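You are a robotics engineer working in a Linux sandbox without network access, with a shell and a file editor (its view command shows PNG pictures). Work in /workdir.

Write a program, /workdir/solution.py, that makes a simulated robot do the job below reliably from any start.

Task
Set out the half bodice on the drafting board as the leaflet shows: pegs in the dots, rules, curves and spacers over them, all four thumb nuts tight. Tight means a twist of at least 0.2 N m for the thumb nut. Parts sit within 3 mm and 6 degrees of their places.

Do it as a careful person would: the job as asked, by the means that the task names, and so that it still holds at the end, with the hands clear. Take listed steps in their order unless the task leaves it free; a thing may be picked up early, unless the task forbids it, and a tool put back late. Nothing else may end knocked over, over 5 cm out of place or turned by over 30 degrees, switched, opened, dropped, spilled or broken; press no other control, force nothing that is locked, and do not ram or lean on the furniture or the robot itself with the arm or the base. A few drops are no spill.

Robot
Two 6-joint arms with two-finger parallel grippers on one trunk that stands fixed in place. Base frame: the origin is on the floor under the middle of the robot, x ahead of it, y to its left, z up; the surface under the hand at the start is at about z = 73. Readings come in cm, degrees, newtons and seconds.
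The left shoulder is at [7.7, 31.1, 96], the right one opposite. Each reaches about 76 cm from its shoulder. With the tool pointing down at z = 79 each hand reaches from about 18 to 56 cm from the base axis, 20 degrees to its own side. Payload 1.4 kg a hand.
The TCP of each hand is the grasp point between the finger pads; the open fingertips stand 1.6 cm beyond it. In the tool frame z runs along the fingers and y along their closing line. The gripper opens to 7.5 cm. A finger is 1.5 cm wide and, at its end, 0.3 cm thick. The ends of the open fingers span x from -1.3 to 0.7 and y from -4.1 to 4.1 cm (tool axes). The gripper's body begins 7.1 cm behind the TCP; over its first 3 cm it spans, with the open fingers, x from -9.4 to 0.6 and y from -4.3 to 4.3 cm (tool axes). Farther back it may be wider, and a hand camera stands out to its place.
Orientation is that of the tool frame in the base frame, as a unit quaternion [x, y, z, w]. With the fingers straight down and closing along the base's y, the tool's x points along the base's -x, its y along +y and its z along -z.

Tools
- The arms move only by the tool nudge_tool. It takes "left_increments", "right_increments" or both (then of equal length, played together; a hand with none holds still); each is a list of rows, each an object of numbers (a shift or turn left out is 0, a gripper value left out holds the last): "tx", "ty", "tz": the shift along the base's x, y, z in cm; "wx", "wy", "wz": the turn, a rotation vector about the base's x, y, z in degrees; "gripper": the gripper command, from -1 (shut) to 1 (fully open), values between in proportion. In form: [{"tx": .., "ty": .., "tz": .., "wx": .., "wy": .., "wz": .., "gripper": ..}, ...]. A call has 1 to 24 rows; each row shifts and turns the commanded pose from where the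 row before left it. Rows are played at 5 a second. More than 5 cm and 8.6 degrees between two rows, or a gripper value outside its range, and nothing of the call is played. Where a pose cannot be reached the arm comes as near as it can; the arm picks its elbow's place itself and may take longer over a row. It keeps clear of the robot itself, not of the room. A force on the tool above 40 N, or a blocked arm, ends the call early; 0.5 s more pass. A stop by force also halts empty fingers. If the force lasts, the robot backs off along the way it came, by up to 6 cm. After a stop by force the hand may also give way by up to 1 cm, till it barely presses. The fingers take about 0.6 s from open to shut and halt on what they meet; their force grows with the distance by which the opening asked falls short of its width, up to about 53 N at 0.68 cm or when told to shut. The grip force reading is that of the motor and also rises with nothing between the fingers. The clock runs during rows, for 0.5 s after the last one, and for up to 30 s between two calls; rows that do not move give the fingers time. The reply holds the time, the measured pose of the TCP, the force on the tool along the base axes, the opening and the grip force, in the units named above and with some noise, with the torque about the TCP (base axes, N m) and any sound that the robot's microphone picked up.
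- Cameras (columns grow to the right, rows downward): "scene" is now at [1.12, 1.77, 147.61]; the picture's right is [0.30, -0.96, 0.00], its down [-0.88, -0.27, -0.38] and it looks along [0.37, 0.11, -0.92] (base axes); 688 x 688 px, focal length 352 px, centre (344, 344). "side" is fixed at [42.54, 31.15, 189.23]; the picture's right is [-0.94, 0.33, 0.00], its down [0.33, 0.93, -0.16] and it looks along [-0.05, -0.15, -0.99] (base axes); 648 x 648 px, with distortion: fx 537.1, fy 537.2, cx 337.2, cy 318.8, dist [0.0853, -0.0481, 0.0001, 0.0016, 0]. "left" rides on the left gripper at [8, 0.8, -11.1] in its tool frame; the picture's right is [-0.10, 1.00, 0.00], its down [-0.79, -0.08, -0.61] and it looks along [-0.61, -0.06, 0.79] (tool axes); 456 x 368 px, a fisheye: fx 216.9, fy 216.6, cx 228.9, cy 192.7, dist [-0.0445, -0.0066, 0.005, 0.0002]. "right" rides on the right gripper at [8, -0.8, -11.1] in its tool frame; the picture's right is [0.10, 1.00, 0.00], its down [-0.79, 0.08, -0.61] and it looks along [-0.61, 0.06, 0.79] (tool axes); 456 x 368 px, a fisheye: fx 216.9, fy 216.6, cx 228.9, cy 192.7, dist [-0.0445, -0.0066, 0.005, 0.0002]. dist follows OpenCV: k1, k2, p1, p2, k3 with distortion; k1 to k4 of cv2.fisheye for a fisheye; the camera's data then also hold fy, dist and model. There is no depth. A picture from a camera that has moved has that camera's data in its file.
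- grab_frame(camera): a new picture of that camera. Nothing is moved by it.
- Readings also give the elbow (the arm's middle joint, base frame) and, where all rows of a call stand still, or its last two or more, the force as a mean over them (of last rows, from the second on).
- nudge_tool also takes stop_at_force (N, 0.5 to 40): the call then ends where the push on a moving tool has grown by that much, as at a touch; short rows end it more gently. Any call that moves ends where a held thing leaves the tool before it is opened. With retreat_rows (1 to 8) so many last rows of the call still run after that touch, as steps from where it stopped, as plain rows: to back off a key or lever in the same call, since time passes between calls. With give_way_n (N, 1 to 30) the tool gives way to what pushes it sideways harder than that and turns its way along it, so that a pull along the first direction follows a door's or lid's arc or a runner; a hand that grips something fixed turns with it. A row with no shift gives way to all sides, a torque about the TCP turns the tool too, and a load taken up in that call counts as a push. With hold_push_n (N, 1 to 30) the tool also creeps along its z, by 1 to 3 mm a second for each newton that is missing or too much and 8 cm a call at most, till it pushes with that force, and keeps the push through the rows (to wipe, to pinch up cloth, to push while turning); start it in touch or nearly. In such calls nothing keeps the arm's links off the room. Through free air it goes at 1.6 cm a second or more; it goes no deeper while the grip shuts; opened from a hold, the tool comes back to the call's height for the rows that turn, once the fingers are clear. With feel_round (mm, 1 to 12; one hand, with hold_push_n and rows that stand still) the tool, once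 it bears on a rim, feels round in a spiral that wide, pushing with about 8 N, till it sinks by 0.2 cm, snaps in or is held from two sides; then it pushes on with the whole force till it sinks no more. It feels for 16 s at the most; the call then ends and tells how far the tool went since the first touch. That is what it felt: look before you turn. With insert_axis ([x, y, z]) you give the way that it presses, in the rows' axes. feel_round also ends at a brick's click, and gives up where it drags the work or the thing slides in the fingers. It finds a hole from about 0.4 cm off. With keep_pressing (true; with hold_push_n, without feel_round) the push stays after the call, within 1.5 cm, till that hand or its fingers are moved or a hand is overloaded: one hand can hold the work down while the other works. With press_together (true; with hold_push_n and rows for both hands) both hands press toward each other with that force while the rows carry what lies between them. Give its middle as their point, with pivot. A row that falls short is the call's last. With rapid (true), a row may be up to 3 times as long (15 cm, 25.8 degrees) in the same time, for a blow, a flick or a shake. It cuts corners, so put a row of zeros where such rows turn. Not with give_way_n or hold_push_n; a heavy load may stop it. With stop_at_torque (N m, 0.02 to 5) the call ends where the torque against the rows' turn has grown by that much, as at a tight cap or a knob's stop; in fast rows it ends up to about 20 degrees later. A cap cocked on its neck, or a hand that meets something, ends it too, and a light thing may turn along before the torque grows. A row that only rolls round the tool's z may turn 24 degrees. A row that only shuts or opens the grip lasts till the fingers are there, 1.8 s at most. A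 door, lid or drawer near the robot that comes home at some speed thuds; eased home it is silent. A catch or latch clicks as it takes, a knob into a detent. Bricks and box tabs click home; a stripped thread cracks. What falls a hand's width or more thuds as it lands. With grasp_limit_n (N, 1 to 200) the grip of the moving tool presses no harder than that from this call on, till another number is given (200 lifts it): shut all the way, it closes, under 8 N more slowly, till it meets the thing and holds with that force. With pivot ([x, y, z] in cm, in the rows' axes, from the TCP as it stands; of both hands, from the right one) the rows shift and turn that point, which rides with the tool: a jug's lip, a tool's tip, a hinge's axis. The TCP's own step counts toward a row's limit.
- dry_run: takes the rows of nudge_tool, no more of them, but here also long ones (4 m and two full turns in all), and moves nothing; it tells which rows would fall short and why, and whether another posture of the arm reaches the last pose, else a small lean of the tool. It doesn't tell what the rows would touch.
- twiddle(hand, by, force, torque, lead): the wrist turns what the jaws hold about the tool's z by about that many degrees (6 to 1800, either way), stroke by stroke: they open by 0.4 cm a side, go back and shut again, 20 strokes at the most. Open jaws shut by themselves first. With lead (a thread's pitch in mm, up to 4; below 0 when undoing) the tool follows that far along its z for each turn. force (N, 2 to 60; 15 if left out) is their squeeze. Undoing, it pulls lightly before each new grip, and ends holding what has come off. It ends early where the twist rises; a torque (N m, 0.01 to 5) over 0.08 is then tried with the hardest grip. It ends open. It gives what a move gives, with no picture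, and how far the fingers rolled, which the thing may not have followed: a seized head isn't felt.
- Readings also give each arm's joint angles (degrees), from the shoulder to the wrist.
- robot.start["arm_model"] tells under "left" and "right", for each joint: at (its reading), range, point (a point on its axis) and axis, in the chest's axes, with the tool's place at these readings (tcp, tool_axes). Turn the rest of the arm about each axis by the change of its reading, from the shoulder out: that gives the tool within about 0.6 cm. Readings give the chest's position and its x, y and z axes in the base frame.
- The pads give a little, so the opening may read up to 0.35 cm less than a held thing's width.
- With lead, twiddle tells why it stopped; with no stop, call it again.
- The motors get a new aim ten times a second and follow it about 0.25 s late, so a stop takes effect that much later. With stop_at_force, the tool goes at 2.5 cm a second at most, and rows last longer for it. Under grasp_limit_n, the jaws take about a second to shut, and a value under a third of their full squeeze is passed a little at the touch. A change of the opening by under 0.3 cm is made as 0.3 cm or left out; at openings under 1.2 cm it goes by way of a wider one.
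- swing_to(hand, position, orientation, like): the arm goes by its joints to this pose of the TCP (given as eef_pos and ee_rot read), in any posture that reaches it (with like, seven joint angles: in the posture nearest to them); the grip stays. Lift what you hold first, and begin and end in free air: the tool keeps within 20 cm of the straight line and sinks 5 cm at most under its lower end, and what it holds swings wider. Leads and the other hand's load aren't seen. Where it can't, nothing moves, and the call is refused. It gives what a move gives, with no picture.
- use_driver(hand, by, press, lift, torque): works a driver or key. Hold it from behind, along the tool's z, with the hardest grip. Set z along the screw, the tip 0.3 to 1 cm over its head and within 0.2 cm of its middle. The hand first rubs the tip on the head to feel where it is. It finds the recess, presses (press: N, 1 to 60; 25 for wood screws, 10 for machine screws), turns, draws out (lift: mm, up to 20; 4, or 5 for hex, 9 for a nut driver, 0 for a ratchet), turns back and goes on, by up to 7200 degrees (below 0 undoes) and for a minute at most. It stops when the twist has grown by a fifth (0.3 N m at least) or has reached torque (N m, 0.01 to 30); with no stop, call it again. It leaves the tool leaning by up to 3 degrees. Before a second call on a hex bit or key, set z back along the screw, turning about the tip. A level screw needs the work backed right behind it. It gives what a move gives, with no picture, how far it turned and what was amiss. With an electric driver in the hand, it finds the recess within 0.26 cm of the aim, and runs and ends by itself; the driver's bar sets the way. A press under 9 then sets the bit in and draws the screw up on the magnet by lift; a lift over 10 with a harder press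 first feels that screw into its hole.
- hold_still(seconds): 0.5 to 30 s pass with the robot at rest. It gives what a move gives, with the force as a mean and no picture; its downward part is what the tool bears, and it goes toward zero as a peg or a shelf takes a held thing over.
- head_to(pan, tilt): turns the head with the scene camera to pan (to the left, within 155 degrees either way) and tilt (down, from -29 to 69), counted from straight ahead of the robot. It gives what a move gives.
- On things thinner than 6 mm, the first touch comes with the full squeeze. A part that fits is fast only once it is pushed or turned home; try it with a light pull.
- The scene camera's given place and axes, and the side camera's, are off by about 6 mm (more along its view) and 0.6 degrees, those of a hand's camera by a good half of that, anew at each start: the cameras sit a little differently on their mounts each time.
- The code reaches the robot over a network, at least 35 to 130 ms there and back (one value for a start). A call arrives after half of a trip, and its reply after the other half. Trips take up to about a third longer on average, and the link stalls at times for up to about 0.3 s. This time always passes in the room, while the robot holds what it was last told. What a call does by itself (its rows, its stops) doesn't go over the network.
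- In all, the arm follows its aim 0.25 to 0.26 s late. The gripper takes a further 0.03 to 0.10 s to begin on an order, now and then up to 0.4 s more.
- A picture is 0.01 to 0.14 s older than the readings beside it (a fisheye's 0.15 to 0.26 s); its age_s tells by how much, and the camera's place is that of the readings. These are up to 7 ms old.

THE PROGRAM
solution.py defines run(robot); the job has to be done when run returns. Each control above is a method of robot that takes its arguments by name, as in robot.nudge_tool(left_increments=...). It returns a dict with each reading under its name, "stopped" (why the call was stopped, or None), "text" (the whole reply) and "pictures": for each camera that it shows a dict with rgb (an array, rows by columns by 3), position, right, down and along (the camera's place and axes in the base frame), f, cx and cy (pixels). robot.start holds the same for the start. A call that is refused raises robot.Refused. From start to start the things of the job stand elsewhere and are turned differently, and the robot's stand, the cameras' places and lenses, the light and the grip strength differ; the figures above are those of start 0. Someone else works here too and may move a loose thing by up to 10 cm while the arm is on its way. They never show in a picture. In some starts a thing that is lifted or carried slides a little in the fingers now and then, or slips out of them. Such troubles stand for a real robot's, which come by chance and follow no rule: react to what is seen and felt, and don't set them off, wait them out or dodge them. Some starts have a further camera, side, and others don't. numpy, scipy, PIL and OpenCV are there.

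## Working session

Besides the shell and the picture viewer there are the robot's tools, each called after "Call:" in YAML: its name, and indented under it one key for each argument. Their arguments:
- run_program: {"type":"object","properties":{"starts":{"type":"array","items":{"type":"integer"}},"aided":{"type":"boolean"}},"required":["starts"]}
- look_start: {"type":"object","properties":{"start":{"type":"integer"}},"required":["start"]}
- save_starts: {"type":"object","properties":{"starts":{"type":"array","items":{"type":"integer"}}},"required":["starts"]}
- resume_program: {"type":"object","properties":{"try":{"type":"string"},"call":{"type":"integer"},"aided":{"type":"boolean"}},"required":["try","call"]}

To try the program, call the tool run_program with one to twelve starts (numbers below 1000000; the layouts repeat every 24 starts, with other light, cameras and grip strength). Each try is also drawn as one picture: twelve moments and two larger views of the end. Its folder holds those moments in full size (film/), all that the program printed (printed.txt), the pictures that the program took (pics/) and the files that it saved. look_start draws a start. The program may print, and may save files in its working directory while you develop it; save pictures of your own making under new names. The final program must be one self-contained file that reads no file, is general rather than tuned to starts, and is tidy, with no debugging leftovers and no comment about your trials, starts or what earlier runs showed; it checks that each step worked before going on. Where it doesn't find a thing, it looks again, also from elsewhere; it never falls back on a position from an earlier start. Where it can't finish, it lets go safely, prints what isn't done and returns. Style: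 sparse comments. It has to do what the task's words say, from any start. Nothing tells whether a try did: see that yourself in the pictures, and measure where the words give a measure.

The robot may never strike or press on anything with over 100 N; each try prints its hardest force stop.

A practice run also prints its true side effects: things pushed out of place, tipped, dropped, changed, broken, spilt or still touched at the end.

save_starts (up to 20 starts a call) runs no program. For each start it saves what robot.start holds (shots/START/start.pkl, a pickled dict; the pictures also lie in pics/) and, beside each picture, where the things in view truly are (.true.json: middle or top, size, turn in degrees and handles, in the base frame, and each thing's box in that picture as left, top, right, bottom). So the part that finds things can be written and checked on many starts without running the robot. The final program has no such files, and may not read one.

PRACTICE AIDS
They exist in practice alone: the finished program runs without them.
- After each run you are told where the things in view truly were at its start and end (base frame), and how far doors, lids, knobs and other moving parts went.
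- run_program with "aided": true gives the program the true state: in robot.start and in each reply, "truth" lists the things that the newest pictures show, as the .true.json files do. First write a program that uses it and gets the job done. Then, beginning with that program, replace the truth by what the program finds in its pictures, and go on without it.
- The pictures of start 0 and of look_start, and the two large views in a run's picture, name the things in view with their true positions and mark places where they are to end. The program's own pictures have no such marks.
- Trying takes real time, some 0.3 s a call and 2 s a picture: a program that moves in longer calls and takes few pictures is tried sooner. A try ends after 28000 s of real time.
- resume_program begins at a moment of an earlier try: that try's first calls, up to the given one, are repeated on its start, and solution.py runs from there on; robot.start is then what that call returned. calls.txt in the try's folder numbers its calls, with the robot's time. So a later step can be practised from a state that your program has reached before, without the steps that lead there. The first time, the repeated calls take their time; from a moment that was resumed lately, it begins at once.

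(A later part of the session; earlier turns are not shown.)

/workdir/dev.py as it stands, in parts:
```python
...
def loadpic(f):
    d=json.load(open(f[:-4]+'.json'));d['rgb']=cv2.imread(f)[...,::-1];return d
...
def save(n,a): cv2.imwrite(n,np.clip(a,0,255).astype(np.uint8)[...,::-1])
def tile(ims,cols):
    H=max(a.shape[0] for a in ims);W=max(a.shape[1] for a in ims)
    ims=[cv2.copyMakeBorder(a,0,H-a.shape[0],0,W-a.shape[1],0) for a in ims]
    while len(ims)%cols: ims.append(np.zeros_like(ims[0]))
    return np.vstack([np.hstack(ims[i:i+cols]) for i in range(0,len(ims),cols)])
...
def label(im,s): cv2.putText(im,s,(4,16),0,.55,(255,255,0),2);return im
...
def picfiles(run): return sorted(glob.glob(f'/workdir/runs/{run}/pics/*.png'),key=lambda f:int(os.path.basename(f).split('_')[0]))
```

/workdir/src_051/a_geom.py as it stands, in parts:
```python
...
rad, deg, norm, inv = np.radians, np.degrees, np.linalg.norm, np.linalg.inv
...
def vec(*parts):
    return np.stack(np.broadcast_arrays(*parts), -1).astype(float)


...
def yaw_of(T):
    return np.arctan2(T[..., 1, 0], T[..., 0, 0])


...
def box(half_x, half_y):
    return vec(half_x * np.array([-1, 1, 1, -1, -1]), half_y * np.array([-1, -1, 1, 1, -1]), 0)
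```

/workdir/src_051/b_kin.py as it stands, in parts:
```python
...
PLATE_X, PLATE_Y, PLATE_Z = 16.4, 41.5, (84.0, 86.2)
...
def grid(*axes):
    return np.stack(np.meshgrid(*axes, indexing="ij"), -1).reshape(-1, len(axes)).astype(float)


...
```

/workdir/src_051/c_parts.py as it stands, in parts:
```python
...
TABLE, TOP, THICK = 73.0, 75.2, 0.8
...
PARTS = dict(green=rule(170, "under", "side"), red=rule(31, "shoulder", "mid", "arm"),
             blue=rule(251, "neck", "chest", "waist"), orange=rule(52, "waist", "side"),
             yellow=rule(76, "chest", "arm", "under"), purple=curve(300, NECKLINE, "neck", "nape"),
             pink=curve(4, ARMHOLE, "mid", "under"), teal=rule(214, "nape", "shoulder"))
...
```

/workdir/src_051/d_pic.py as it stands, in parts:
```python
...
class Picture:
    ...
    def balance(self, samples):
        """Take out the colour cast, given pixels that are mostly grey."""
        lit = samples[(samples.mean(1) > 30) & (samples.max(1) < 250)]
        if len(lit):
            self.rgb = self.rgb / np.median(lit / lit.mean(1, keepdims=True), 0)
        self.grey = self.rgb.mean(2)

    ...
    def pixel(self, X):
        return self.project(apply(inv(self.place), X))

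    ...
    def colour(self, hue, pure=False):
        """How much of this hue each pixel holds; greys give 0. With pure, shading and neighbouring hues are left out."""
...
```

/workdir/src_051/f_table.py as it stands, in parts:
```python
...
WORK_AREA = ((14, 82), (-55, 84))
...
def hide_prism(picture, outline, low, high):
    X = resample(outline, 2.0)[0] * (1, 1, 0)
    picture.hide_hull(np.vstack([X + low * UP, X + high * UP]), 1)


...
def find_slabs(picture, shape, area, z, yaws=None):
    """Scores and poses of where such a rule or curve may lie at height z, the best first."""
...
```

Call:
run_program:
  starts: [141,142,143,144,145,146,147,148,149,150,151,152]

```text
start 141: the program ran to its end; ended at 2351 s after 1268 calls; force stops 0; side effects: none; picture: runs/051_start141/film.png
truly, at the start (base frame, cm): drafting board middle [33.7, 28.3, 75.9], turned -87.0 degrees; brass peg middle [53.5, 50.0, 75.8], turned 90.0 degrees; brass peg middle [53.5, 46.0, 75.8], turned 90.0 degrees; brass peg middle [53.5, 42.0, 75.8], turned 90.0 degrees; brass peg middle [53.5, 38.0, 75.8], turned 90.0 degrees; brass peg middle [53.5, 34.0, 75.8], turned 90.0 degrees; blue centre line rule middle [39.2, 55.7, 73.4], turned 0.0 degrees; red armhole line rule middle [29.1, 68.9, 73.4], turned -5.0 degrees; green side seam rule middle [31.9, -1.0, 73.4], turned -3.0 degrees; yellow chest line rule middle [37.0, 62.7, 73.4], turned -178.0 degrees; orange waist line rule middle [29.7, 80.2, 73.4], turned -162.0 degrees; purple neckline curve middle [26.2, -10.0, 73.4], turned -91.0 degrees; teal shoulder rule middle [47.3, -17.2, 73.4], turned 110.0 degrees; pink armhole curve middle [38.1, -13.7, 73.4], turned -90.0 degrees; black spacer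 middle [52.9, 28.6, 73.4], turned 84.0 degrees; black spacer middle [57.3, 27.1, 73.4], turned 166.0 degrees
truly, at the end (base frame, cm): drafting board middle [33.6, 28.3, 75.9], turned -87.0 degrees; brass peg middle [26.8, 25.5, 76.0], turned 138.0 degrees; brass peg middle [26.3, 35.6, 76.0], turned -162.0 degrees; brass peg middle [25.8, 45.8, 76.0], turned -132.0 degrees; brass peg middle [45.0, 41.5, 76.0], turned 18.0 degrees; brass peg middle [45.8, 26.3, 76.0], turned 157.0 degrees; blue centre line rule middle [45.9, 25.1, 75.6], turned -87.0 degrees; red armhole line rule middle [26.2, 35.7, 75.6], turned 93.0 degrees; green side seam rule middle [23.4, 16.3, 75.6], turned -79.0 degrees; yellow chest line rule middle [33.8, 25.8, 76.4], turned -178.0 degrees; orange waist line rule middle [36.0, 8.1, 76.4], turned -177.0 degrees; purple neckline curve middle [40.4, 45.1, 76.4], turned -88.0 degrees; teal shoulder rule middle [30.7, 47.3, 77.2], turned -163.0 degrees; pink armhole curve middle [24.0, 30.4, 77.2], turned -87.0 degrees; black spacer middle [35.8, 48.7, 75.6], turned -174.0 degrees; black spacer middle [26.3, 35.7, 76.4], turned -61.0 degrees
The half bodice is set out and its nuts are tight.

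start 142: the program ran to its end; ended at 2721 s after 1468 calls; force stops 0; side effects: none; picture: runs/051_start142/film.png
truly, at the start (base frame, cm): drafting board middle [38.0, 13.1, 75.9], turned -94.0 degrees; brass peg middle [59.0, 32.6, 75.8], turned 90.0 degrees; brass peg middle [59.0, 28.6, 75.8], turned 90.0 degrees; brass peg middle [59.0, 24.6, 75.8], turned 90.0 degrees; brass peg middle [59.0, 20.6, 75.8], turned 90.0 degrees; brass peg middle [59.0, 16.6, 75.8], turned 90.0 degrees; blue centre line rule middle [41.1, 41.3, 73.4], turned 0.0 degrees; red armhole line rule middle [37.8, 52.4, 73.4], turned 0.0 degrees; green side seam rule middle [36.1, -14.8, 73.4], turned -1.0 degrees; yellow chest line rule middle [40.0, 46.1, 73.4], turned 180.0 degrees; orange waist line rule middle [45.5, 59.5, 73.4], turned -5.0 degrees; purple neckline curve middle [33.6, -25.1, 73.4], turned -25.0 degrees; teal shoulder rule middle [45.4, -25.0, 73.4], turned -91.0 degrees; pink armhole curve middle [71.8, -30.1, 73.4], turned 80.0 degrees; black spacer middle [61.3, 45.6, 73.4], turned 91.0 degrees; black spacer middle [58.8, 10.2, 73.4], turned 176.0 degrees
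truly, at the end (base frame, cm): drafting board middle [37.9, 13.1, 75.9], turned -94.0 degrees; brass peg middle [32.1, 31.3, 76.0], turned -161.0 degrees; brass peg middle [49.8, 9.8, 76.0], turned 83.0 degrees; brass peg middle [50.8, 25.0, 76.0], turned 102.0 degrees; blue centre line rule middle [49.7, 8.5, 75.6], turned -94.0 degrees; red armhole line rule middle [31.4, 21.2, 75.6], turned -94.0 degrees; green side seam rule middle [26.4, 2.3, 75.6], turned 94.0 degrees; yellow chest line rule middle [37.8, 10.5, 76.4], turned 176.0 degrees; orange waist line rule middle [37.8, -7.2, 76.4], turned -3.0 degrees; purple neckline curve middle [46.7, 29.1, 76.4], turned -94.0 degrees; teal shoulder rule middle [37.2, 32.3, 77.2], turned -170.0 degrees; pink armhole curve middle [28.5, 16.2, 77.2], turned -94.0 degrees; black spacer middle [42.5, 33.2, 75.6], turned 77.0 degrees; black spacer middle [32.2, 31.3, 76.4], turned 141.0 degrees; black spacer middle [31.5, 21.2, 76.4], turned -5.0 degrees; thumb nut middle [42.4, 33.2, 78.3], turned -13.0 degrees
Trying again for the peg at the arm point: the peg does not go on.
Trying again for the thumb nut at the under point: the hand could not swing round the nut.
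The half bodice is set out and its nuts are tight.

start 143: the program ran to its end; ended at 2780 s after 1451 calls; force stops 0; side effects: none; picture: runs/051_start143/film.png
truly, at the start (base frame, cm): drafting board middle [31.9, 12.0, 75.9], turned -90.0 degrees; brass peg middle [57.4, 28.1, 75.8], turned 84.0 degrees; brass peg middle [57.0, 24.1, 75.8], turned 84.0 degrees; brass peg middle [56.6, 20.1, 75.8], turned 84.0 degrees; brass peg middle [56.1, 16.2, 75.8], turned 84.0 degrees; brass peg middle [55.7, 12.2, 75.8], turned 84.0 degrees; blue centre line rule middle [35.0, 38.8, 73.4], turned 0.0 degrees; red armhole line rule middle [40.7, 66.5, 73.4], turned 173.0 degrees; green side seam rule middle [29.9, -17.5, 73.4], turned -6.0 degrees; yellow chest line rule middle [43.0, 44.1, 73.4], turned 178.0 degrees; orange waist line rule middle [37.4, 54.7, 73.4], turned 8.0 degrees; purple neckline curve middle [29.6, -29.4, 73.4], turned -88.0 degrees; teal shoulder rule middle [32.5, -41.2, 73.4], turned -30.0 degrees; pink armhole curve middle [46.9, -27.0, 73.4], turned -162.0 degrees; black spacer middle [53.4, -2.2, 73.4], turned 60.0 degrees; black spacer middle [51.5, 6.7, 73.4], turned 122.0 degrees
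truly, at the end (base frame, cm): drafting board middle [31.8, 12.0, 75.9], turned -90.0 degrees; brass peg middle [24.8, 9.5, 76.0], turned -75.0 degrees; brass peg middle [24.8, 19.6, 76.0], turned 165.0 degrees; brass peg middle [24.8, 29.8, 76.0], turned -75.0 degrees; brass peg middle [43.9, 9.4, 76.0], turned 65.0 degrees; brass peg middle [43.9, 24.7, 76.0], turned 75.0 degrees; blue centre line rule middle [43.9, 8.2, 75.6], turned -90.0 degrees; red armhole line rule middle [24.7, 19.7, 75.6], turned 90.0 degrees; green side seam rule middle [21.1, 0.6, 75.6], turned 98.0 degrees; yellow chest line rule middle [31.9, 9.4, 76.4], turned -180.0 degrees; orange waist line rule middle [33.0, -8.3, 76.4], turned 0.0 degrees; purple neckline curve middle [39.4, 28.5, 76.4], turned -90.0 degrees; teal shoulder rule middle [29.9, 31.0, 77.2], turned 14.0 degrees; pink armhole curve middle [22.3, 14.6, 77.2], turned -90.0 degrees; black spacer middle [24.8, 29.8, 76.4], turned 167.0 degrees; black spacer middle [35.1, 32.3, 75.6], turned 161.0 degrees
Trying again for the thumb nut at the waist point: the hand could not swing round the nut.
Trying again for the thumb nut at the under point: the nut does not get tight.
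The half bodice is set out and its nuts are tight.

start 144: the program ran to its end; ended at 2555 s after 1290 calls; force stops 1, the hardest at 40 N; side effects: none; picture: runs/051_start144/film.png
truly, at the start (base frame, cm): drafting board middle [31.7, 17.3, 75.9], turned -93.0 degrees; brass peg middle [52.7, 38.1, 75.8], turned 99.0 degrees; brass peg middle [53.3, 34.2, 75.8], turned 99.0 degrees; brass peg middle [53.9, 30.2, 75.8], turned 99.0 degrees; brass peg middle [54.5, 26.3, 75.8], turned 99.0 degrees; brass peg middle [55.1, 22.3, 75.8], turned 99.0 degrees; blue centre line rule middle [34.4, 45.2, 73.4], turned -3.0 degrees; red armhole line rule middle [27.7, 58.7, 73.4], turned -7.0 degrees; green side seam rule middle [27.6, -11.7, 73.4], turned -6.0 degrees; yellow chest line rule middle [29.1, 51.3, 73.4], turned 178.0 degrees; orange waist line rule middle [42.0, 66.0, 73.4], turned 8.0 degrees; purple neckline curve middle [21.8, -23.1, 73.4], turned -95.0 degrees; teal shoulder rule middle [45.5, -26.1, 73.4], turned -92.0 degrees; pink armhole curve middle [34.3, -23.7, 73.4], turned -97.0 degrees; black spacer middle [56.1, 1.0, 73.4], turned 150.0 degrees; black spacer middle [58.7, -17.0, 73.4], turned 103.0 degrees
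truly, at the end (base frame, cm): drafting board middle [31.7, 17.3, 75.9], turned -93.0 degrees; brass peg middle [44.4, 29.4, 76.0], turned 13.0 degrees; brass peg middle [43.6, 14.2, 76.0], turned -8.0 degrees; brass peg middle [25.6, 35.4, 76.0], turned -138.0 degrees; brass peg middle [25.0, 25.2, 76.0], turned -48.0 degrees; brass peg middle [24.6, 15.0, 76.0], turned -48.0 degrees; blue centre line rule middle [43.5, 13.0, 75.6], turned -93.0 degrees; red armhole line rule middle [25.1, 25.2, 75.6], turned -93.0 degrees; green side seam rule middle [20.3, 6.3, 75.6], turned -84.0 degrees; yellow chest line rule middle [31.7, 14.7, 76.4], turned 178.0 degrees; orange waist line rule middle [32.0, -3.1, 76.4], turned -3.0 degrees; purple neckline curve middle [40.1, 33.4, 76.4], turned -93.0 degrees; teal shoulder rule middle [30.6, 36.4, 77.2], turned -168.0 degrees; pink armhole curve middle [22.3, 20.3, 77.2], turned -92.0 degrees; black spacer middle [35.9, 37.4, 75.6], turned -176.0 degrees; black spacer middle [25.1, 25.3, 76.4], turned 171.0 degrees
The half bodice is set out and its nuts are tight.

start 145: the program ran to its end; ended at 2312 s after 1205 calls; force stops 0; side effects: none; picture: runs/051_start145/film.png
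truly, at the start (base frame, cm): drafting board middle [37.1, 5.7, 75.9], turned -89.0 degrees; brass peg middle [57.1, 29.6, 75.8], turned 106.0 degrees; brass peg middle [58.2, 25.7, 75.8], turned 106.0 degrees; brass peg middle [59.3, 21.9, 75.8], turned 106.0 degrees; brass peg middle [60.5, 18.1, 75.8], turned 106.0 degrees; brass peg middle [61.6, 14.2, 75.8], turned 106.0 degrees; blue centre line rule middle [43.6, 35.9, 73.4], turned -3.0 degrees; red armhole line rule middle [36.4, 47.8, 73.4], turned 1.0 degrees; green side seam rule middle [32.0, -22.9, 73.4], turned -4.0 degrees; yellow chest line rule middle [43.2, 42.4, 73.4], turned -177.0 degrees; orange waist line rule middle [39.8, 59.7, 73.4], turned -21.0 degrees; purple neckline curve middle [28.4, -33.3, 73.4], turned -90.0 degrees; teal shoulder rule middle [51.4, -26.7, 73.4], turned 84.0 degrees; pink armhole curve middle [47.1, -42.6, 73.4], turned 126.0 degrees; black spacer middle [56.1, -12.1, 73.4], turned -28.0 degrees; black spacer middle [56.2, 3.5, 73.4], turned 136.0 degrees
truly, at the end (base frame, cm): drafting board middle [37.0, 5.7, 75.9], turned -90.0 degrees; brass peg middle [49.0, 18.5, 76.0], turned 86.0 degrees; brass peg middle [49.1, 3.3, 76.0], turned 75.0 degrees; brass peg middle [29.9, 23.4, 76.0], turned 73.0 degrees; brass peg middle [29.9, 13.3, 76.0], turned 75.0 degrees; brass peg middle [30.0, 3.1, 76.0], turned 58.0 degrees; blue centre line rule middle [49.1, 2.0, 75.6], turned -89.0 degrees; red armhole line rule middle [29.9, 13.3, 75.6], turned -89.0 degrees; green side seam rule middle [26.3, -5.9, 75.6], turned 98.0 degrees; yellow chest line rule middle [37.1, 3.1, 76.4], turned -179.0 degrees; orange waist line rule middle [38.4, -14.5, 76.4],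 turned 0.0 degrees; purple neckline curve middle [44.6, 22.3, 76.4], turned -90.0 degrees; teal shoulder rule middle [34.9, 24.8, 77.2], turned 15.0 degrees; pink armhole curve middle [27.5, 8.2, 77.2], turned -90.0 degrees; black spacer middle [29.9, 23.5, 76.4], turned 23.0 degrees; black spacer middle [40.1, 26.1, 75.6], turned 159.0 degrees
The half bodice is set out and its nuts are tight.

start 146: the program ran to its end; ended at 2722 s after 1389 calls; force stops 0; side effects: none; picture: runs/051_start146/film.png
truly, at the start (base frame, cm): drafting board middle [36.7, 18.2, 75.9], turned -93.0 degrees; brass peg middle [58.0, 40.3, 75.8], turned 95.0 degrees; brass peg middle [58.3, 36.3, 75.8], turned 95.0 degrees; brass peg middle [58.6, 32.3, 75.8], turned 95.0 degrees; brass peg middle [59.0, 28.3, 75.8], turned 95.0 degrees; brass peg middle [59.3, 24.3, 75.8], turned 95.0 degrees; blue centre line rule middle [41.5, 45.5, 73.4], turned 0.0 degrees; red armhole line rule middle [33.8, 60.6, 73.4], turned -8.0 degrees; green side seam rule middle [33.5, -10.5, 73.4], turned 7.0 degrees; yellow chest line rule middle [33.9, 50.3, 73.4], turned -180.0 degrees; orange waist line rule middle [39.2, 67.2, 73.4], turned 176.0 degrees; purple neckline curve middle [29.9, -25.5, 73.4], turned -101.0 degrees; teal shoulder rule middle [55.9, -21.9, 73.4], turned 44.0 degrees; pink armhole curve middle [43.4, -22.1, 73.4], turned -94.0 degrees; black spacer middle [58.6, 17.0, 73.4], turned 78.0 degrees; black spacer middle [56.0, 10.4, 73.4], turned 124.0 degrees
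truly, at the end (base frame, cm): drafting board middle [36.7, 18.2, 75.9], turned -93.0 degrees; brass peg middle [48.7, 15.1, 76.0], turned 72.0 degrees; brass peg middle [30.6, 36.2, 76.0], turned -2.0 degrees; brass peg middle [49.3, 30.3, 76.0], turned -1.0 degrees; brass peg middle [30.1, 26.1, 76.0], turned -18.0 degrees; brass peg middle [29.7, 16.0, 76.0], turned -48.0 degrees; blue centre line rule middle [48.6, 13.8, 75.6], turned -93.0 degrees; red armhole line rule middle [30.2, 26.0, 75.6], turned -93.0 degrees; green side seam rule middle [25.4, 7.2, 75.6], turned 95.0 degrees; yellow chest line rule middle [36.7, 15.6, 76.4], turned 177.0 degrees; orange waist line rule middle [37.0, -2.2, 76.4], turned 177.0 degrees; purple neckline curve middle [45.1, 34.3, 76.4], turned -93.0 degrees; teal shoulder rule middle [35.6, 37.3, 77.2], turned 11.0 degrees; pink armhole curve middle [27.4, 21.2, 77.2], turned -93.0 degrees; black spacer middle [30.7, 36.2, 76.4], turned -6.0 degrees; black spacer middle [40.9, 38.4, 75.6], turned 161.0 degrees
Trying again for the thumb nut at the side point: the nut is not where it was.
Trying again for the thumb nut at the nape point: the nut slipped out of the fingers.
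Trying again for the thumb nut at the under point: the hand could not swing round the nut.
The half bodice is set out and its nuts are tight.

start 147: the program ran to its end; ended at 6266 s after 2870 calls; force stops 0; side effects: none; picture: runs/051_start147/film.png
truly, at the start (base frame, cm): drafting board middle [32.6, 13.0, 75.9], turned -91.0 degrees; brass peg middle [54.7, 31.9, 75.8], turned 84.0 degrees; brass peg middle [54.3, 27.9, 75.8], turned 84.0 degrees; brass peg middle [53.9, 23.9, 75.8], turned 84.0 degrees; brass peg middle [53.5, 19.9, 75.8], turned 84.0 degrees; brass peg middle [53.1, 16.0, 75.8], turned 84.0 degrees; blue centre line rule middle [39.0, 41.9, 73.4], turned 0.0 degrees; red armhole line rule middle [31.5, 50.9, 73.4], turned 1.0 degrees; green side seam rule middle [38.7, -13.9, 73.4], turned -1.0 degrees; yellow chest line rule middle [35.0, 46.1, 73.4], turned 180.0 degrees; orange waist line rule middle [41.2, 59.6, 73.4], turned -178.0 degrees; purple neckline curve middle [22.1, -26.0, 73.4], turned -90.0 degrees; teal shoulder rule middle [38.1, -24.3, 73.4], turned 24.0 degrees; pink armhole curve middle [42.3, -40.2, 73.4], turned 169.0 degrees; black spacer middle [52.9, 47.1, 73.4], turned 124.0 degrees; black spacer middle [51.9, -4.9, 73.4], turned 53.0 degrees
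truly, at the end (base frame, cm): drafting board middle [32.6, 13.0, 75.9], turned -91.0 degrees; brass peg middle [25.8, 20.7, 76.0], turned -68.0 degrees; brass peg middle [25.9, 30.9, 76.0], turned 44.0 degrees; brass peg middle [44.6, 10.3, 76.0], turned 134.0 degrees; brass peg middle [44.9, 25.5, 76.0], turned 136.0 degrees; brass peg middle [25.6, 10.6, 76.0], turned -58.0 degrees; blue centre line rule middle [44.6, 9.1, 75.6], turned -91.0 degrees; red armhole line rule middle [25.7, 20.7, 75.6], turned -91.0 degrees; green side seam rule middle [21.5, 1.7, 75.6], turned 97.0 degrees; yellow chest line rule middle [32.6, 10.4, 76.4], turned 179.0 degrees; orange waist line rule middle [33.4, -7.3, 76.4], turned 179.0 degrees; purple neckline curve middle [22.1, -26.0, 73.4], turned -90.0 degrees; teal shoulder rule middle [38.1, -24.3, 73.4], turned 24.0 degrees; pink armhole curve middle [42.3, -40.2, 73.4], turned 169.0 degrees; black spacer middle [36.2, 33.3, 75.6], turned 114.0 degrees; black spacer middle [25.7, 20.8, 76.4], turned 93.0 degrees
Trying again for the purple part: the purple is not where it was.
Trying again for the purple part: nothing for the purple part is in sight and in reach.
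Trying again for the purple part: the purple is not where it was.
Trying again for the purple part: nothing for the purple part is in sight and in reach.
Trying again for the purple part: the purple is not where it was.
Trying again for the purple part: nothing for the purple part is in sight and in reach.
Trying again for the purple part: the purple is not where it was.
Trying again for the purple part: nothing for the purple part is in sight and in reach.
Trying again for the purple part: the purple is not where it was.
Trying again for the purple part: nothing for the purple part is in sight and in reach.
Trying again for the purple part: the purple is not where it was.
Trying again for the purple part: nothing for the purple part is in sight and in reach.
Trying again for the purple part: the purple is not where it was.
Trying again for the purple part: nothing for the purple part is in sight and in reach.
Trying again for the purple part: the purple is not where it was.
Trying again for the purple part: nothing for the purple part is in sight and in reach.
Gave up: the purple part could not be set. Not done: the purple part, the pink part, the teal part, the thumb nut at the waist point, the thumb nut at the side point, the thumb nut at the nape point, the thumb nut at the under point.

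start 148: the program ran to its end; ended at 2317 s after 1232 calls; force stops 0; side effects: none; picture: runs/051_start148/film.png
truly, at the start (base frame, cm): drafting board middle [37.3, 11.6, 75.9], turned -88.0 degrees; brass peg middle [57.7, 35.5, 75.8], turned 90.0 degrees; brass peg middle [57.6, 31.5, 75.8], turned 90.0 degrees; brass peg middle [57.6, 27.5, 75.8], turned 90.0 degrees; brass peg middle [57.6, 23.5, 75.8], turned 90.0 degrees; brass peg middle [57.6, 19.5, 75.8], turned 90.0 degrees; blue centre line rule middle [39.3, 40.8, 73.4], turned 1.0 degrees; red armhole line rule middle [32.4, 53.5, 73.4], turned -3.0 degrees; green side seam rule middle [32.0, -18.3, 73.4], turned 0.0 degrees; yellow chest line rule middle [46.0, 47.0, 73.4], turned -180.0 degrees; orange waist line rule middle [47.9, 60.0, 73.4], turned 175.0 degrees; purple neckline curve middle [29.1, -30.0, 73.4], turned -75.0 degrees; teal shoulder rule middle [59.7, -26.8, 73.4], turned -47.0 degrees; pink armhole curve middle [41.4, -31.1, 73.4], turned -89.0 degrees; black spacer middle [59.1, -1.4, 73.4], turned 41.0 degrees; black spacer middle [57.9, 10.4, 73.4], turned 124.0 degrees
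truly, at the end (base frame, cm): drafting board middle [37.2, 11.6, 75.9], turned -88.0 degrees; brass peg middle [29.5, 29.0, 76.0], turned 137.0 degrees; brass peg middle [49.4, 9.5, 76.0], turned 73.0 degrees; brass peg middle [48.8, 24.7, 76.0], turned 77.0 degrees; brass peg middle [30.0, 18.9, 76.0], turned 47.0 degrees; brass peg middle [30.3, 8.8, 76.0], turned 50.0 degrees; blue centre line rule middle [49.4, 8.2, 75.6], turned -88.0 degrees; red armhole line rule middle [30.0, 18.9, 75.6], turned -88.0 degrees; green side seam rule middle [26.9, -0.3, 75.6], turned 100.0 degrees; yellow chest line rule middle [37.4, 9.0, 76.4], turned -178.0 degrees; orange waist line rule middle [39.2, -8.7, 76.4], turned -178.0 degrees; purple neckline curve middle [44.2, 28.4, 76.4], turned -89.0 degrees; teal shoulder rule middle [34.5, 30.5, 77.2], turned 16.0 degrees; pink armhole curve middle [27.6, 13.8, 77.2], turned -88.0 degrees; black spacer middle [30.0, 19.0, 76.4], turned 73.0 degrees; black spacer middle [39.7, 32.0, 75.6], turned 147.0 degrees
The half bodice is set out and its nuts are tight.

start 149: the program ran to its end; ended at 2328 s after 1205 calls; force stops 0; side effects: none; picture: runs/051_start149/film.png
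truly, at the start (base frame, cm): drafting board middle [33.5, 17.0, 75.9], turned -90.0 degrees; brass peg middle [56.0, 33.8, 75.8], turned 91.0 degrees; brass peg middle [56.0, 29.8, 75.8], turned 91.0 degrees; brass peg middle [56.1, 25.8, 75.8], turned 91.0 degrees; brass peg middle [56.1, 21.8, 75.8], turned 91.0 degrees; brass peg middle [56.2, 17.8, 75.8], turned 91.0 degrees; blue centre line rule middle [39.7, 46.0, 73.4], turned 0.0 degrees; red armhole line rule middle [33.0, 56.9, 73.4], turned 1.0 degrees; green side seam rule middle [29.8, -11.9, 73.4], turned -6.0 degrees; yellow chest line rule middle [41.5, 51.7, 73.4], turned -179.0 degrees; orange waist line rule middle [32.5, 67.1, 73.4], turned 151.0 degrees; purple neckline curve middle [22.3, -21.9, 73.4], turned -84.0 degrees; teal shoulder rule middle [47.2, -16.9, 73.4], turned 69.0 degrees; pink armhole curve middle [37.9, -27.2, 73.4], turned -87.0 degrees; black spacer middle [53.6, 1.5, 73.4], turned 74.0 degrees; black spacer middle [53.2, 6.8, 73.4], turned 4.0 degrees
truly, at the end (base frame, cm): drafting board middle [33.5, 17.0, 75.9], turned -90.0 degrees; brass peg middle [45.5, 29.7, 76.0], turned -173.0 degrees; brass peg middle [45.5, 14.5, 76.0], turned -42.0 degrees; brass peg middle [26.5, 34.8, 76.0], turned 45.0 degrees; brass peg middle [26.5, 24.7, 76.0], turned -25.0 degrees; brass peg middle [26.5, 14.5, 76.0], turned -27.0 degrees; blue centre line rule middle [45.5, 13.2, 75.6], turned -90.0 degrees; red armhole line rule middle [26.6, 24.6, 75.6], turned -90.0 degrees; green side seam rule middle [22.7, 5.5, 75.6], turned -82.0 degrees; yellow chest line rule middle [33.5, 14.5, 76.4], turned 180.0 degrees; orange waist line rule middle [34.6, -3.4, 76.4], turned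 180.0 degrees; purple neckline curve middle [41.0, 33.5, 76.4], turned -91.0 degrees; teal shoulder rule middle [31.5, 36.0, 77.2], turned 14.0 degrees; pink armhole curve middle [24.0, 19.6, 77.2], turned -90.0 degrees; black spacer middle [26.5, 34.8, 76.4], turned 152.0 degrees; black spacer middle [36.7, 37.4, 75.6], turned 44.0 degrees
Trying again for the thumb nut at the waist point: the hand could not swing round the nut.
The half bodice is set out and its nuts are tight.

start 150: the program ran to its end; ended at 2521 s after 1330 calls; force stops 0; side effects: none; picture: runs/051_start150/film.png
truly, at the start (base frame, cm): drafting board middle [37.7, 13.1, 75.9], turned -90.0 degrees; brass peg middle [58.2, 33.6, 75.8], turned 85.0 degrees; brass peg middle [57.9, 29.6, 75.8], turned 85.0 degrees; brass peg middle [57.6, 25.6, 75.8], turned 85.0 degrees; brass peg middle [57.3, 21.6, 75.8], turned 85.0 degrees; brass peg middle [57.0, 17.6, 75.8], turned 85.0 degrees; blue centre line rule middle [46.0, 40.5, 73.4], turned 1.0 degrees; red armhole line rule middle [45.8, 51.3, 73.4], turned -4.0 degrees; green side seam rule middle [33.9, -17.4, 73.4], turned 6.0 degrees; yellow chest line rule middle [34.7, 46.1, 73.4], turned -179.0 degrees; orange waist line rule middle [39.1, 59.4, 73.4], turned -15.0 degrees; purple neckline curve middle [29.3, -31.0, 73.4], turned -165.0 degrees; teal shoulder rule middle [53.9, -19.9, 73.4], turned -110.0 degrees; pink armhole curve middle [43.4, -38.2, 73.4], turned 113.0 degrees; black spacer middle [63.1, 8.4, 73.4], turned -83.0 degrees; black spacer middle [55.8, 12.3, 73.4], turned -14.0 degrees
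truly, at the end (base frame, cm): drafting board middle [37.7, 13.1, 75.9], turned -91.0 degrees; brass peg middle [30.8, 20.8, 76.0], turned 45.0 degrees; brass peg middle [49.9, 25.7, 76.0], turned 75.0 degrees; brass peg middle [49.7, 10.5, 76.0], turned 67.0 degrees; brass peg middle [30.9, 30.9, 76.0], turned 134.0 degrees; brass peg middle [30.7, 10.6, 76.0], turned 65.0 degrees; blue centre line rule middle [49.7, 9.3, 75.6], turned -90.0 degrees; red armhole line rule middle [30.8, 20.7, 75.6], turned -91.0 degrees; green side seam rule middle [26.8, 1.7, 75.6], turned 97.0 degrees; yellow chest line rule middle [37.7, 10.6, 76.4], turned 179.0 degrees; orange waist line rule middle [38.7, -7.1, 76.4], turned -1.0 degrees; purple neckline curve middle [45.5, 29.6, 76.4], turned -91.0 degrees; teal shoulder rule middle [35.9, 32.2, 77.2], turned -166.0 degrees; pink armhole curve middle [28.2, 15.8, 77.2], turned -91.0 degrees; black spacer middle [30.8, 20.7, 76.4], turned -143.0 degrees; black spacer middle [30.9, 30.9, 76.4], turned -54.0 degrees
Trying again for the spacer at the nape point: the spacer is not where it was.
The half bodice is set out and its nuts are tight.

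start 151: the program ran to its end; ended at 2521 s after 1306 calls; force stops 0; side effects: none; picture: runs/051_start151/film.png
truly, at the start (base frame, cm): drafting board middle [33.7, 22.0, 75.9], turned -91.0 degrees; brass peg middle [55.3, 43.4, 75.8], turned 91.0 degrees; brass peg middle [55.3, 39.4, 75.8], turned 91.0 degrees; brass peg middle [55.4, 35.4, 75.8], turned 91.0 degrees; brass peg middle [55.5, 31.4, 75.8], turned 91.0 degrees; brass peg middle [55.6, 27.4, 75.8], turned 91.0 degrees; blue centre line rule middle [50.4, 49.7, 73.4], turned 0.0 degrees; red armhole line rule middle [40.3, 62.2, 73.4], turned 7.0 degrees; green side seam rule middle [29.3, -5.8, 73.4], turned -2.0 degrees; yellow chest line rule middle [34.9, 55.6, 73.4], turned 179.0 degrees; orange waist line rule middle [43.0, 72.0, 73.4], turned -21.0 degrees; purple neckline curve middle [25.2, -15.0, 73.4], turned -81.0 degrees; teal shoulder rule middle [48.2, -20.2, 73.4], turned -156.0 degrees; pink armhole curve middle [64.1, -21.1, 73.4], turned 172.0 degrees; black spacer middle [52.7, 17.9, 73.4], turned -78.0 degrees; black spacer middle [53.0, 1.6, 73.4], turned -167.0 degrees
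truly, at the end (base frame, cm): drafting board middle [33.6, 21.9, 75.9], turned -91.0 degrees; brass peg middle [26.7, 19.5, 76.0], turned 164.0 degrees; brass peg middle [26.7, 29.7, 76.0], turned 164.0 degrees; brass peg middle [26.8, 39.9, 76.0], turned -136.0 degrees; brass peg middle [45.9, 34.5, 76.0], turned -166.0 degrees; brass peg middle [45.7, 19.3, 76.0], turned 106.0 degrees; blue centre line rule middle [45.7, 18.0, 75.6], turned -91.0 degrees; red armhole line rule middle [26.8, 29.8, 75.6], turned -90.0 degrees; green side seam rule middle [22.7, 10.6, 75.6], turned -82.0 degrees; yellow chest line rule middle [33.7, 19.5, 76.4], turned 179.0 degrees; orange waist line rule middle [34.5, 1.7, 76.4], turned 179.0 degrees; purple neckline curve middle [41.5, 38.3, 76.4], turned -90.0 degrees; teal shoulder rule middle [32.0, 41.1, 77.2], turned -168.0 degrees; pink armhole curve middle [24.2, 24.7, 77.2], turned -91.0 degrees; black spacer middle [37.0, 42.2, 75.6], turned 53.0 degrees; black spacer middle [26.7, 29.8, 76.4], turned 152.0 degrees
Trying again for the thumb nut at the waist point: the hand could not swing round the nut.
Trying again for the thumb nut at the nape point: the hand could not swing round the nut.
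The half bodice is set out and its nuts are tight.

start 152: the program ran to its end; ended at 2450 s after 1225 calls; force stops 0; side effects: none; picture: runs/051_start152/film.png
truly, at the start (base frame, cm): drafting board middle [31.6, 17.4, 75.9], turned -91.0 degrees; brass peg middle [53.1, 38.6, 75.8], turned 102.0 degrees; brass peg middle [53.9, 34.7, 75.8], turned 102.0 degrees; brass peg middle [54.7, 30.8, 75.8], turned 102.0 degrees; brass peg middle [55.6, 26.9, 75.8], turned 102.0 degrees; brass peg middle [56.4, 23.0, 75.8], turned 102.0 degrees; blue centre line rule middle [35.2, 45.7, 73.4], turned 0.0 degrees; red armhole line rule middle [35.8, 67.2, 73.4], turned 179.0 degrees; green side seam rule middle [26.1, -11.6, 73.4], turned -5.0 degrees; yellow chest line rule middle [46.3, 52.7, 73.4], turned 168.0 degrees; orange waist line rule middle [32.8, 61.4, 73.4], turned 180.0 degrees; purple neckline curve middle [26.5, -29.8, 73.4], turned -33.0 degrees; teal shoulder rule middle [43.5, -18.7, 73.4], turned -67.0 degrees; pink armhole curve middle [48.4, -33.6, 73.4], turned -178.0 degrees; black spacer middle [53.5, 5.4, 73.4], turned 72.0 degrees; black spacer middle [53.5, 12.7, 73.4], turned -51.0 degrees
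truly, at the end (base frame, cm): drafting board middle [31.5, 17.3, 75.9], turned -91.0 degrees; brass peg middle [43.9, 29.8, 76.0], turned 13.0 degrees; brass peg middle [43.5, 14.6, 76.0], turned -16.0 degrees; brass peg middle [25.0, 35.3, 76.0], turned 74.0 degrees; brass peg middle [24.7, 25.1, 76.0], turned -16.0 degrees; brass peg middle [24.5, 14.9, 76.0], turned 14.0 degrees; blue centre line rule middle [43.5, 13.3, 75.6], turned -91.0 degrees; red armhole line rule middle [24.8, 25.0, 75.6], turned 89.0 degrees; green side seam rule middle [20.4, 6.2, 75.6], turned -83.0 degrees; yellow chest line rule middle [31.6, 14.7, 76.4], turned 179.0 degrees; orange waist line rule middle [32.4, -3.0, 76.4], turned 179.0 degrees; purple neckline curve middle [39.5, 33.7, 76.4], turned -92.0 degrees; teal shoulder rule middle [30.0, 36.4, 77.2], turned 12.0 degrees; pink armhole curve middle [22.1, 20.1, 77.2], turned -92.0 degrees; black spacer middle [25.0, 35.2, 76.4], turned -131.0 degrees; black spacer middle [35.2, 37.6, 75.6], turned 34.0 degrees
The half bodice is set out and its nuts are tight.
```

```bash
cd /workdir; cmp solution.py solution_051.py; python3 - <<'E'
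import glob,os
F=sorted(glob.glob('runs/051_start147/pics/*.png'),key=lambda f:int(os.path.basename(f).split('_')[0]))
C=[l.split() for l in open('runs/051_start147/calls.txt') if 'grab_frame' in l]
print(len(F),len(C))
P=list(zip(C,F[-len(C):]))
for c,f in P:
    if 'scene' in f or 600<int(c[0])<800: print(c[0],c[1],os.path.basename(f),end='; ')
E
```

```text
756 752
4 13.7 006_scene.png; 120 277.3 150_scene.png; 608 1064.1 663_left.png; 621 1085.7 676_left.png; 626 1101.7 681_right.png; 628 1103.2 683_right.png; 632 1108.9 687_right.png; 635 1115.0 691_right.png; 638 1119.9 694_right.png; 641 1127.8 697_scene.png; 645 1140.1 701_left.png; 648 1146.2 704_left.png; 652 1156.7 708_left.png; 655 1164.2 711_left.png; 658 1170.4 714_left.png; 662 1180.7 718_left.png; 666 1189.6 723_left.png; 669 1195.7 726_left.png; 673 1206.0 730_left.png; 676 1213.7 733_left.png; 679 1219.6 736_left.png; 683 1229.0 740_left.png; 687 1237.8 744_left.png; 690 1244.0 747_left.png; 693 1248.9 750_left.png; 696 1256.2 754_left.png; 699 1262.7 757_left.png; 703 1272.6 761_left.png; 710 1296.4 768_right.png; 713 1302.4 771_right.png; 717 1311.7 775_right.png; 722 1328.3 781_left.png; 725 1334.4 784_left.png; 729 1344.7 788_left.png; 732 1352.6 791_left.png; 735 1358.5 794_left.png; 738 1363.4 797_left.png; 741 1370.2 800_left.png; 744 1374.2 803_left.png; 747 1378.7 806_left.png; 750 1384.5 809_left.png; 753 1388.4 812_left.png; 756 1393.7 816_left.png; 762 1413.0 822_right.png; 765 1417.7 825_right.png; 768 1424.2 828_right.png; 774 1442.4 834_left.png; 777 1447.1 837_left.png; 780 1453.2 840_left.png; 786 1470.4 847_right.png; 789 1476.5 850_right.png; 793 1486.8 854_right.png; 796 1495.1 857_right.png; 799 1501.0 860_right.png; 904 1745.1 968_scene.png; 922 1779.6 986_scene.png; 1185 2393.4 1254_scene.png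; 1203 2427.8 1272_scene.png; 1466 3039.9 1539_scene.png; 1484 3073.8 1557_scene.png; 1747 3686.2 1823_scene.png; 1765 3720.1 1841_scene.png; 2028 4335.1 2106_scene.png; 2046 4369.1 2124_scene.png; 2309 4986.4 2389_scene.png; 2327 5020.8 2407_scene.png; 2590 5630.2 2672_scene.png; 2608 5663.2 2690_scene.png; 
```

```bash
cd /workdir; python3 - <<'E'
from dev import *
d='runs/051_start147/pics/'
ims=[label(loadpic(d+n+'.png')['rgb'].astype(np.float32).copy(),n) for n in ['681_right','683_right','687_right','691_right','694_right','701_left']]
save('/tmp/m1.png',tile(ims,3))
E
```

```text
(no output)
```

View /tmp/m1.png

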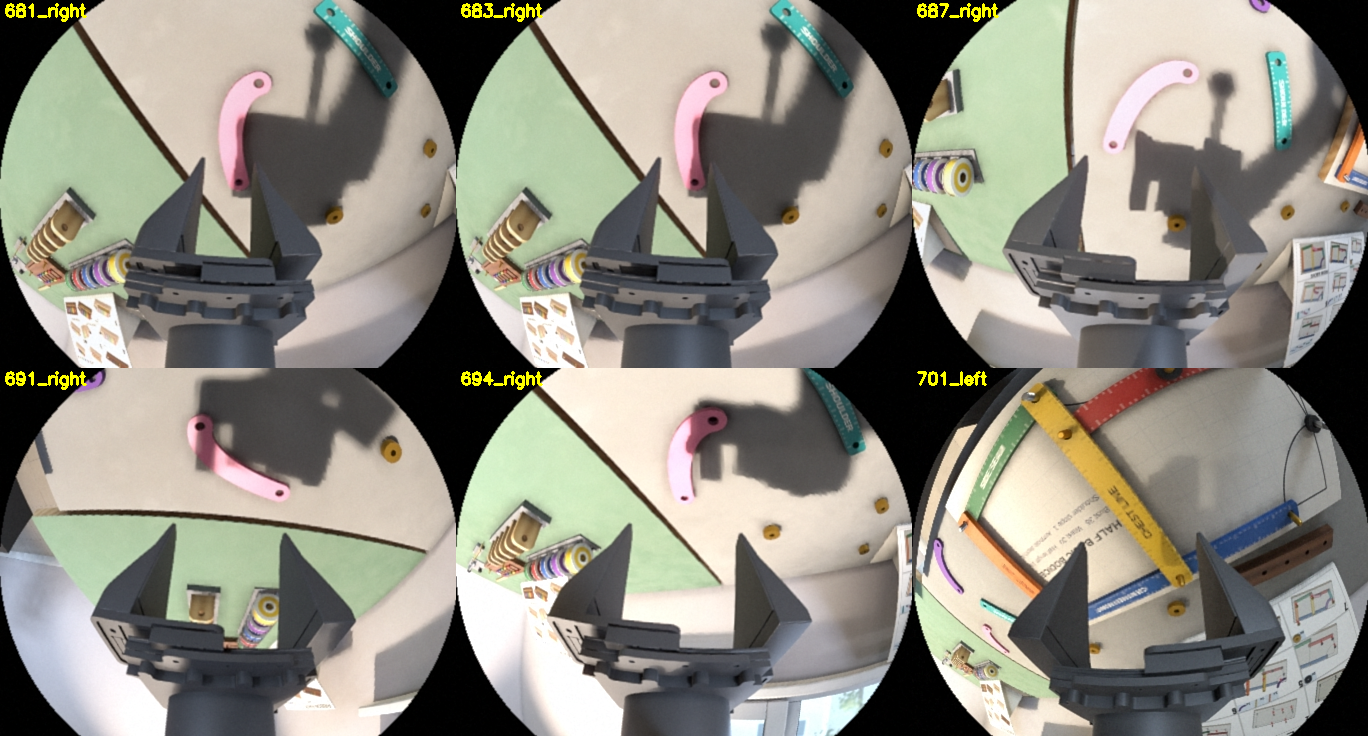

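View /workdir/runs/051_start147/pics/697_scene.png

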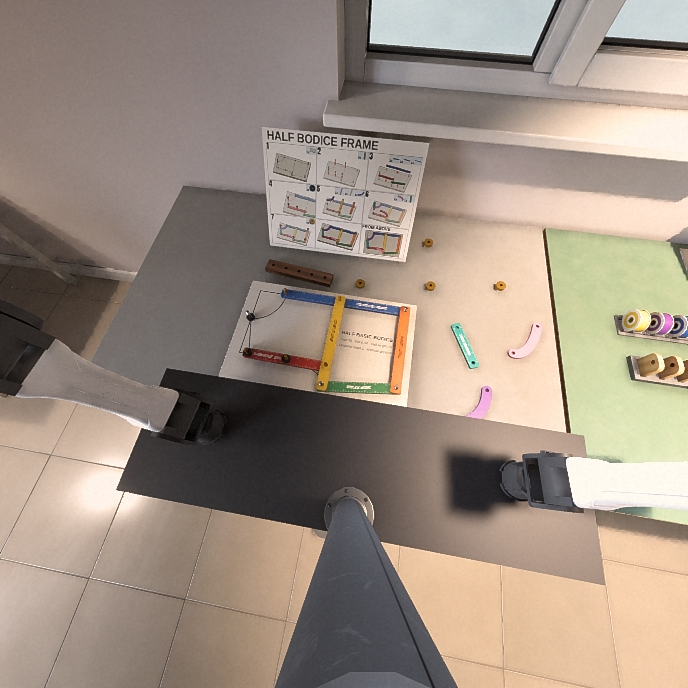

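```bash
cd /workdir; cat > an86.py <<'E'
from dev import *
import dev
dev.note=lambda *a:None
d='runs/051_start147/pics/'
ims=[]
for n in ['150_scene','697_scene']:
  for on in (1,0):
    raw=loadpic(d+n+'.png');p=Picture(raw)
    if not on: p.lost_red*=0
    u, v = p.pixel(grid(range(22, 58), range(-35, 65), [TABLE])).astype(int).clip(0, len(p.grey) - 1).T
    p.balance(p.rgb[v,u]);hide_prism(p, box(PLATE_X, PLATE_Y), *PLATE_Z)
    if on: print([(raw['rgb'][v,u].tolist(),p.rgb[v,u].round().tolist(),round(float(p.lost_red[v,u]))) for u,v in [(485,400),(481,410),(531,343),(523,353),(500,370)]])
    for name in('purple','pink'):
        sh=PARTS[name][0];f=find_slabs(p,sh,WORK_AREA,73)
        print(n,on,name,[(round(float(s),2),T[:2,3].round(1).tolist(),int(deg(yaw_of(T)))) for s,T in f[:4]])
    if n[0]=='6': ims+=[cv2.resize(a[300:430,440:570].astype(np.float32),None,fx=3,fy=3,interpolation=0) for a in (p.rgb*(.5+.5*p.open[...,None]),np.dstack([p.colour(300,True)*1500]*3),np.dstack([p.colour(4,True)*1500]*3))]
save('/tmp/m1.png',tile(ims,3))
E
python3 an86.py; python3 - <<'E'
from dev import *
F=picfiles('051_start147')
ims=[]
for f in F:
    k=int(os.path.basename(f).split('_')[0])
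    if 700<k<990 and 'scene' not in f:
        d=loadpic(f);p=Picture(d);uv=p.pixel(vec(22.1,-26,73.4))
        if norm(p.place[:3,3]-vec(22.1,-26,73.4))<30 and 0<uv[1]<260: ims.append(label(d['rgb'].astype(np.float32).copy(),os.path.basename(f)))
print(len(ims));save('/tmp/m2.png',tile(ims[:12],4))
E
```

```text
[([244, 175, 223], [218.0, 177.0, 251.0], 74), ([249, 182, 228], [223.0, 184.0, 257.0], 72), ([253, 221, 223], [226.0, 223.0, 251.0], 0), ([254, 222, 223], [227.0, 224.0, 251.0], 0), ([250, 221, 193], [223.0, 223.0, 218.0], 0)]
150_scene 1 purple [(0.4, [41.9, -41.5], -87)]
150_scene 1 pink [(0.47, [21.5, -28.0], 171), (0.43, [26.0, -29.8], -162), (0.35, [26.3, -31.3], -12)]
150_scene 0 purple [(0.59, [21.5, -27.7], -90), (0.5, [26.0, -29.5], -54), (0.38, [41.9, -41.5], -87), (0.37, [20.9, -30.4], 141)]
150_scene 0 pink []
[([245, 177, 224], [220.0, 179.0, 252.0], 73), ([248, 181, 227], [222.0, 183.0, 255.0], 71), ([255, 222, 226], [229.0, 224.0, 254.0], 2), ([254, 222, 224], [228.0, 224.0, 252.0], 0), ([249, 220, 193], [223.0, 222.0, 217.0], 0)]
697_scene 1 purple [(0.4, [41.9, -41.5], -87)]
697_scene 1 pink [(0.47, [21.5, -28.0], 171), (0.43, [26.0, -29.8], -162), (0.35, [26.3, -31.3], -12)]
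697_scene 0 purple [(0.59, [21.5, -27.7], -90), (0.5, [26.0, -29.5], -54), (0.39, [41.9, -41.5], -87), (0.37, [20.9, -30.4], 141)]
697_scene 0 pink []
6
```

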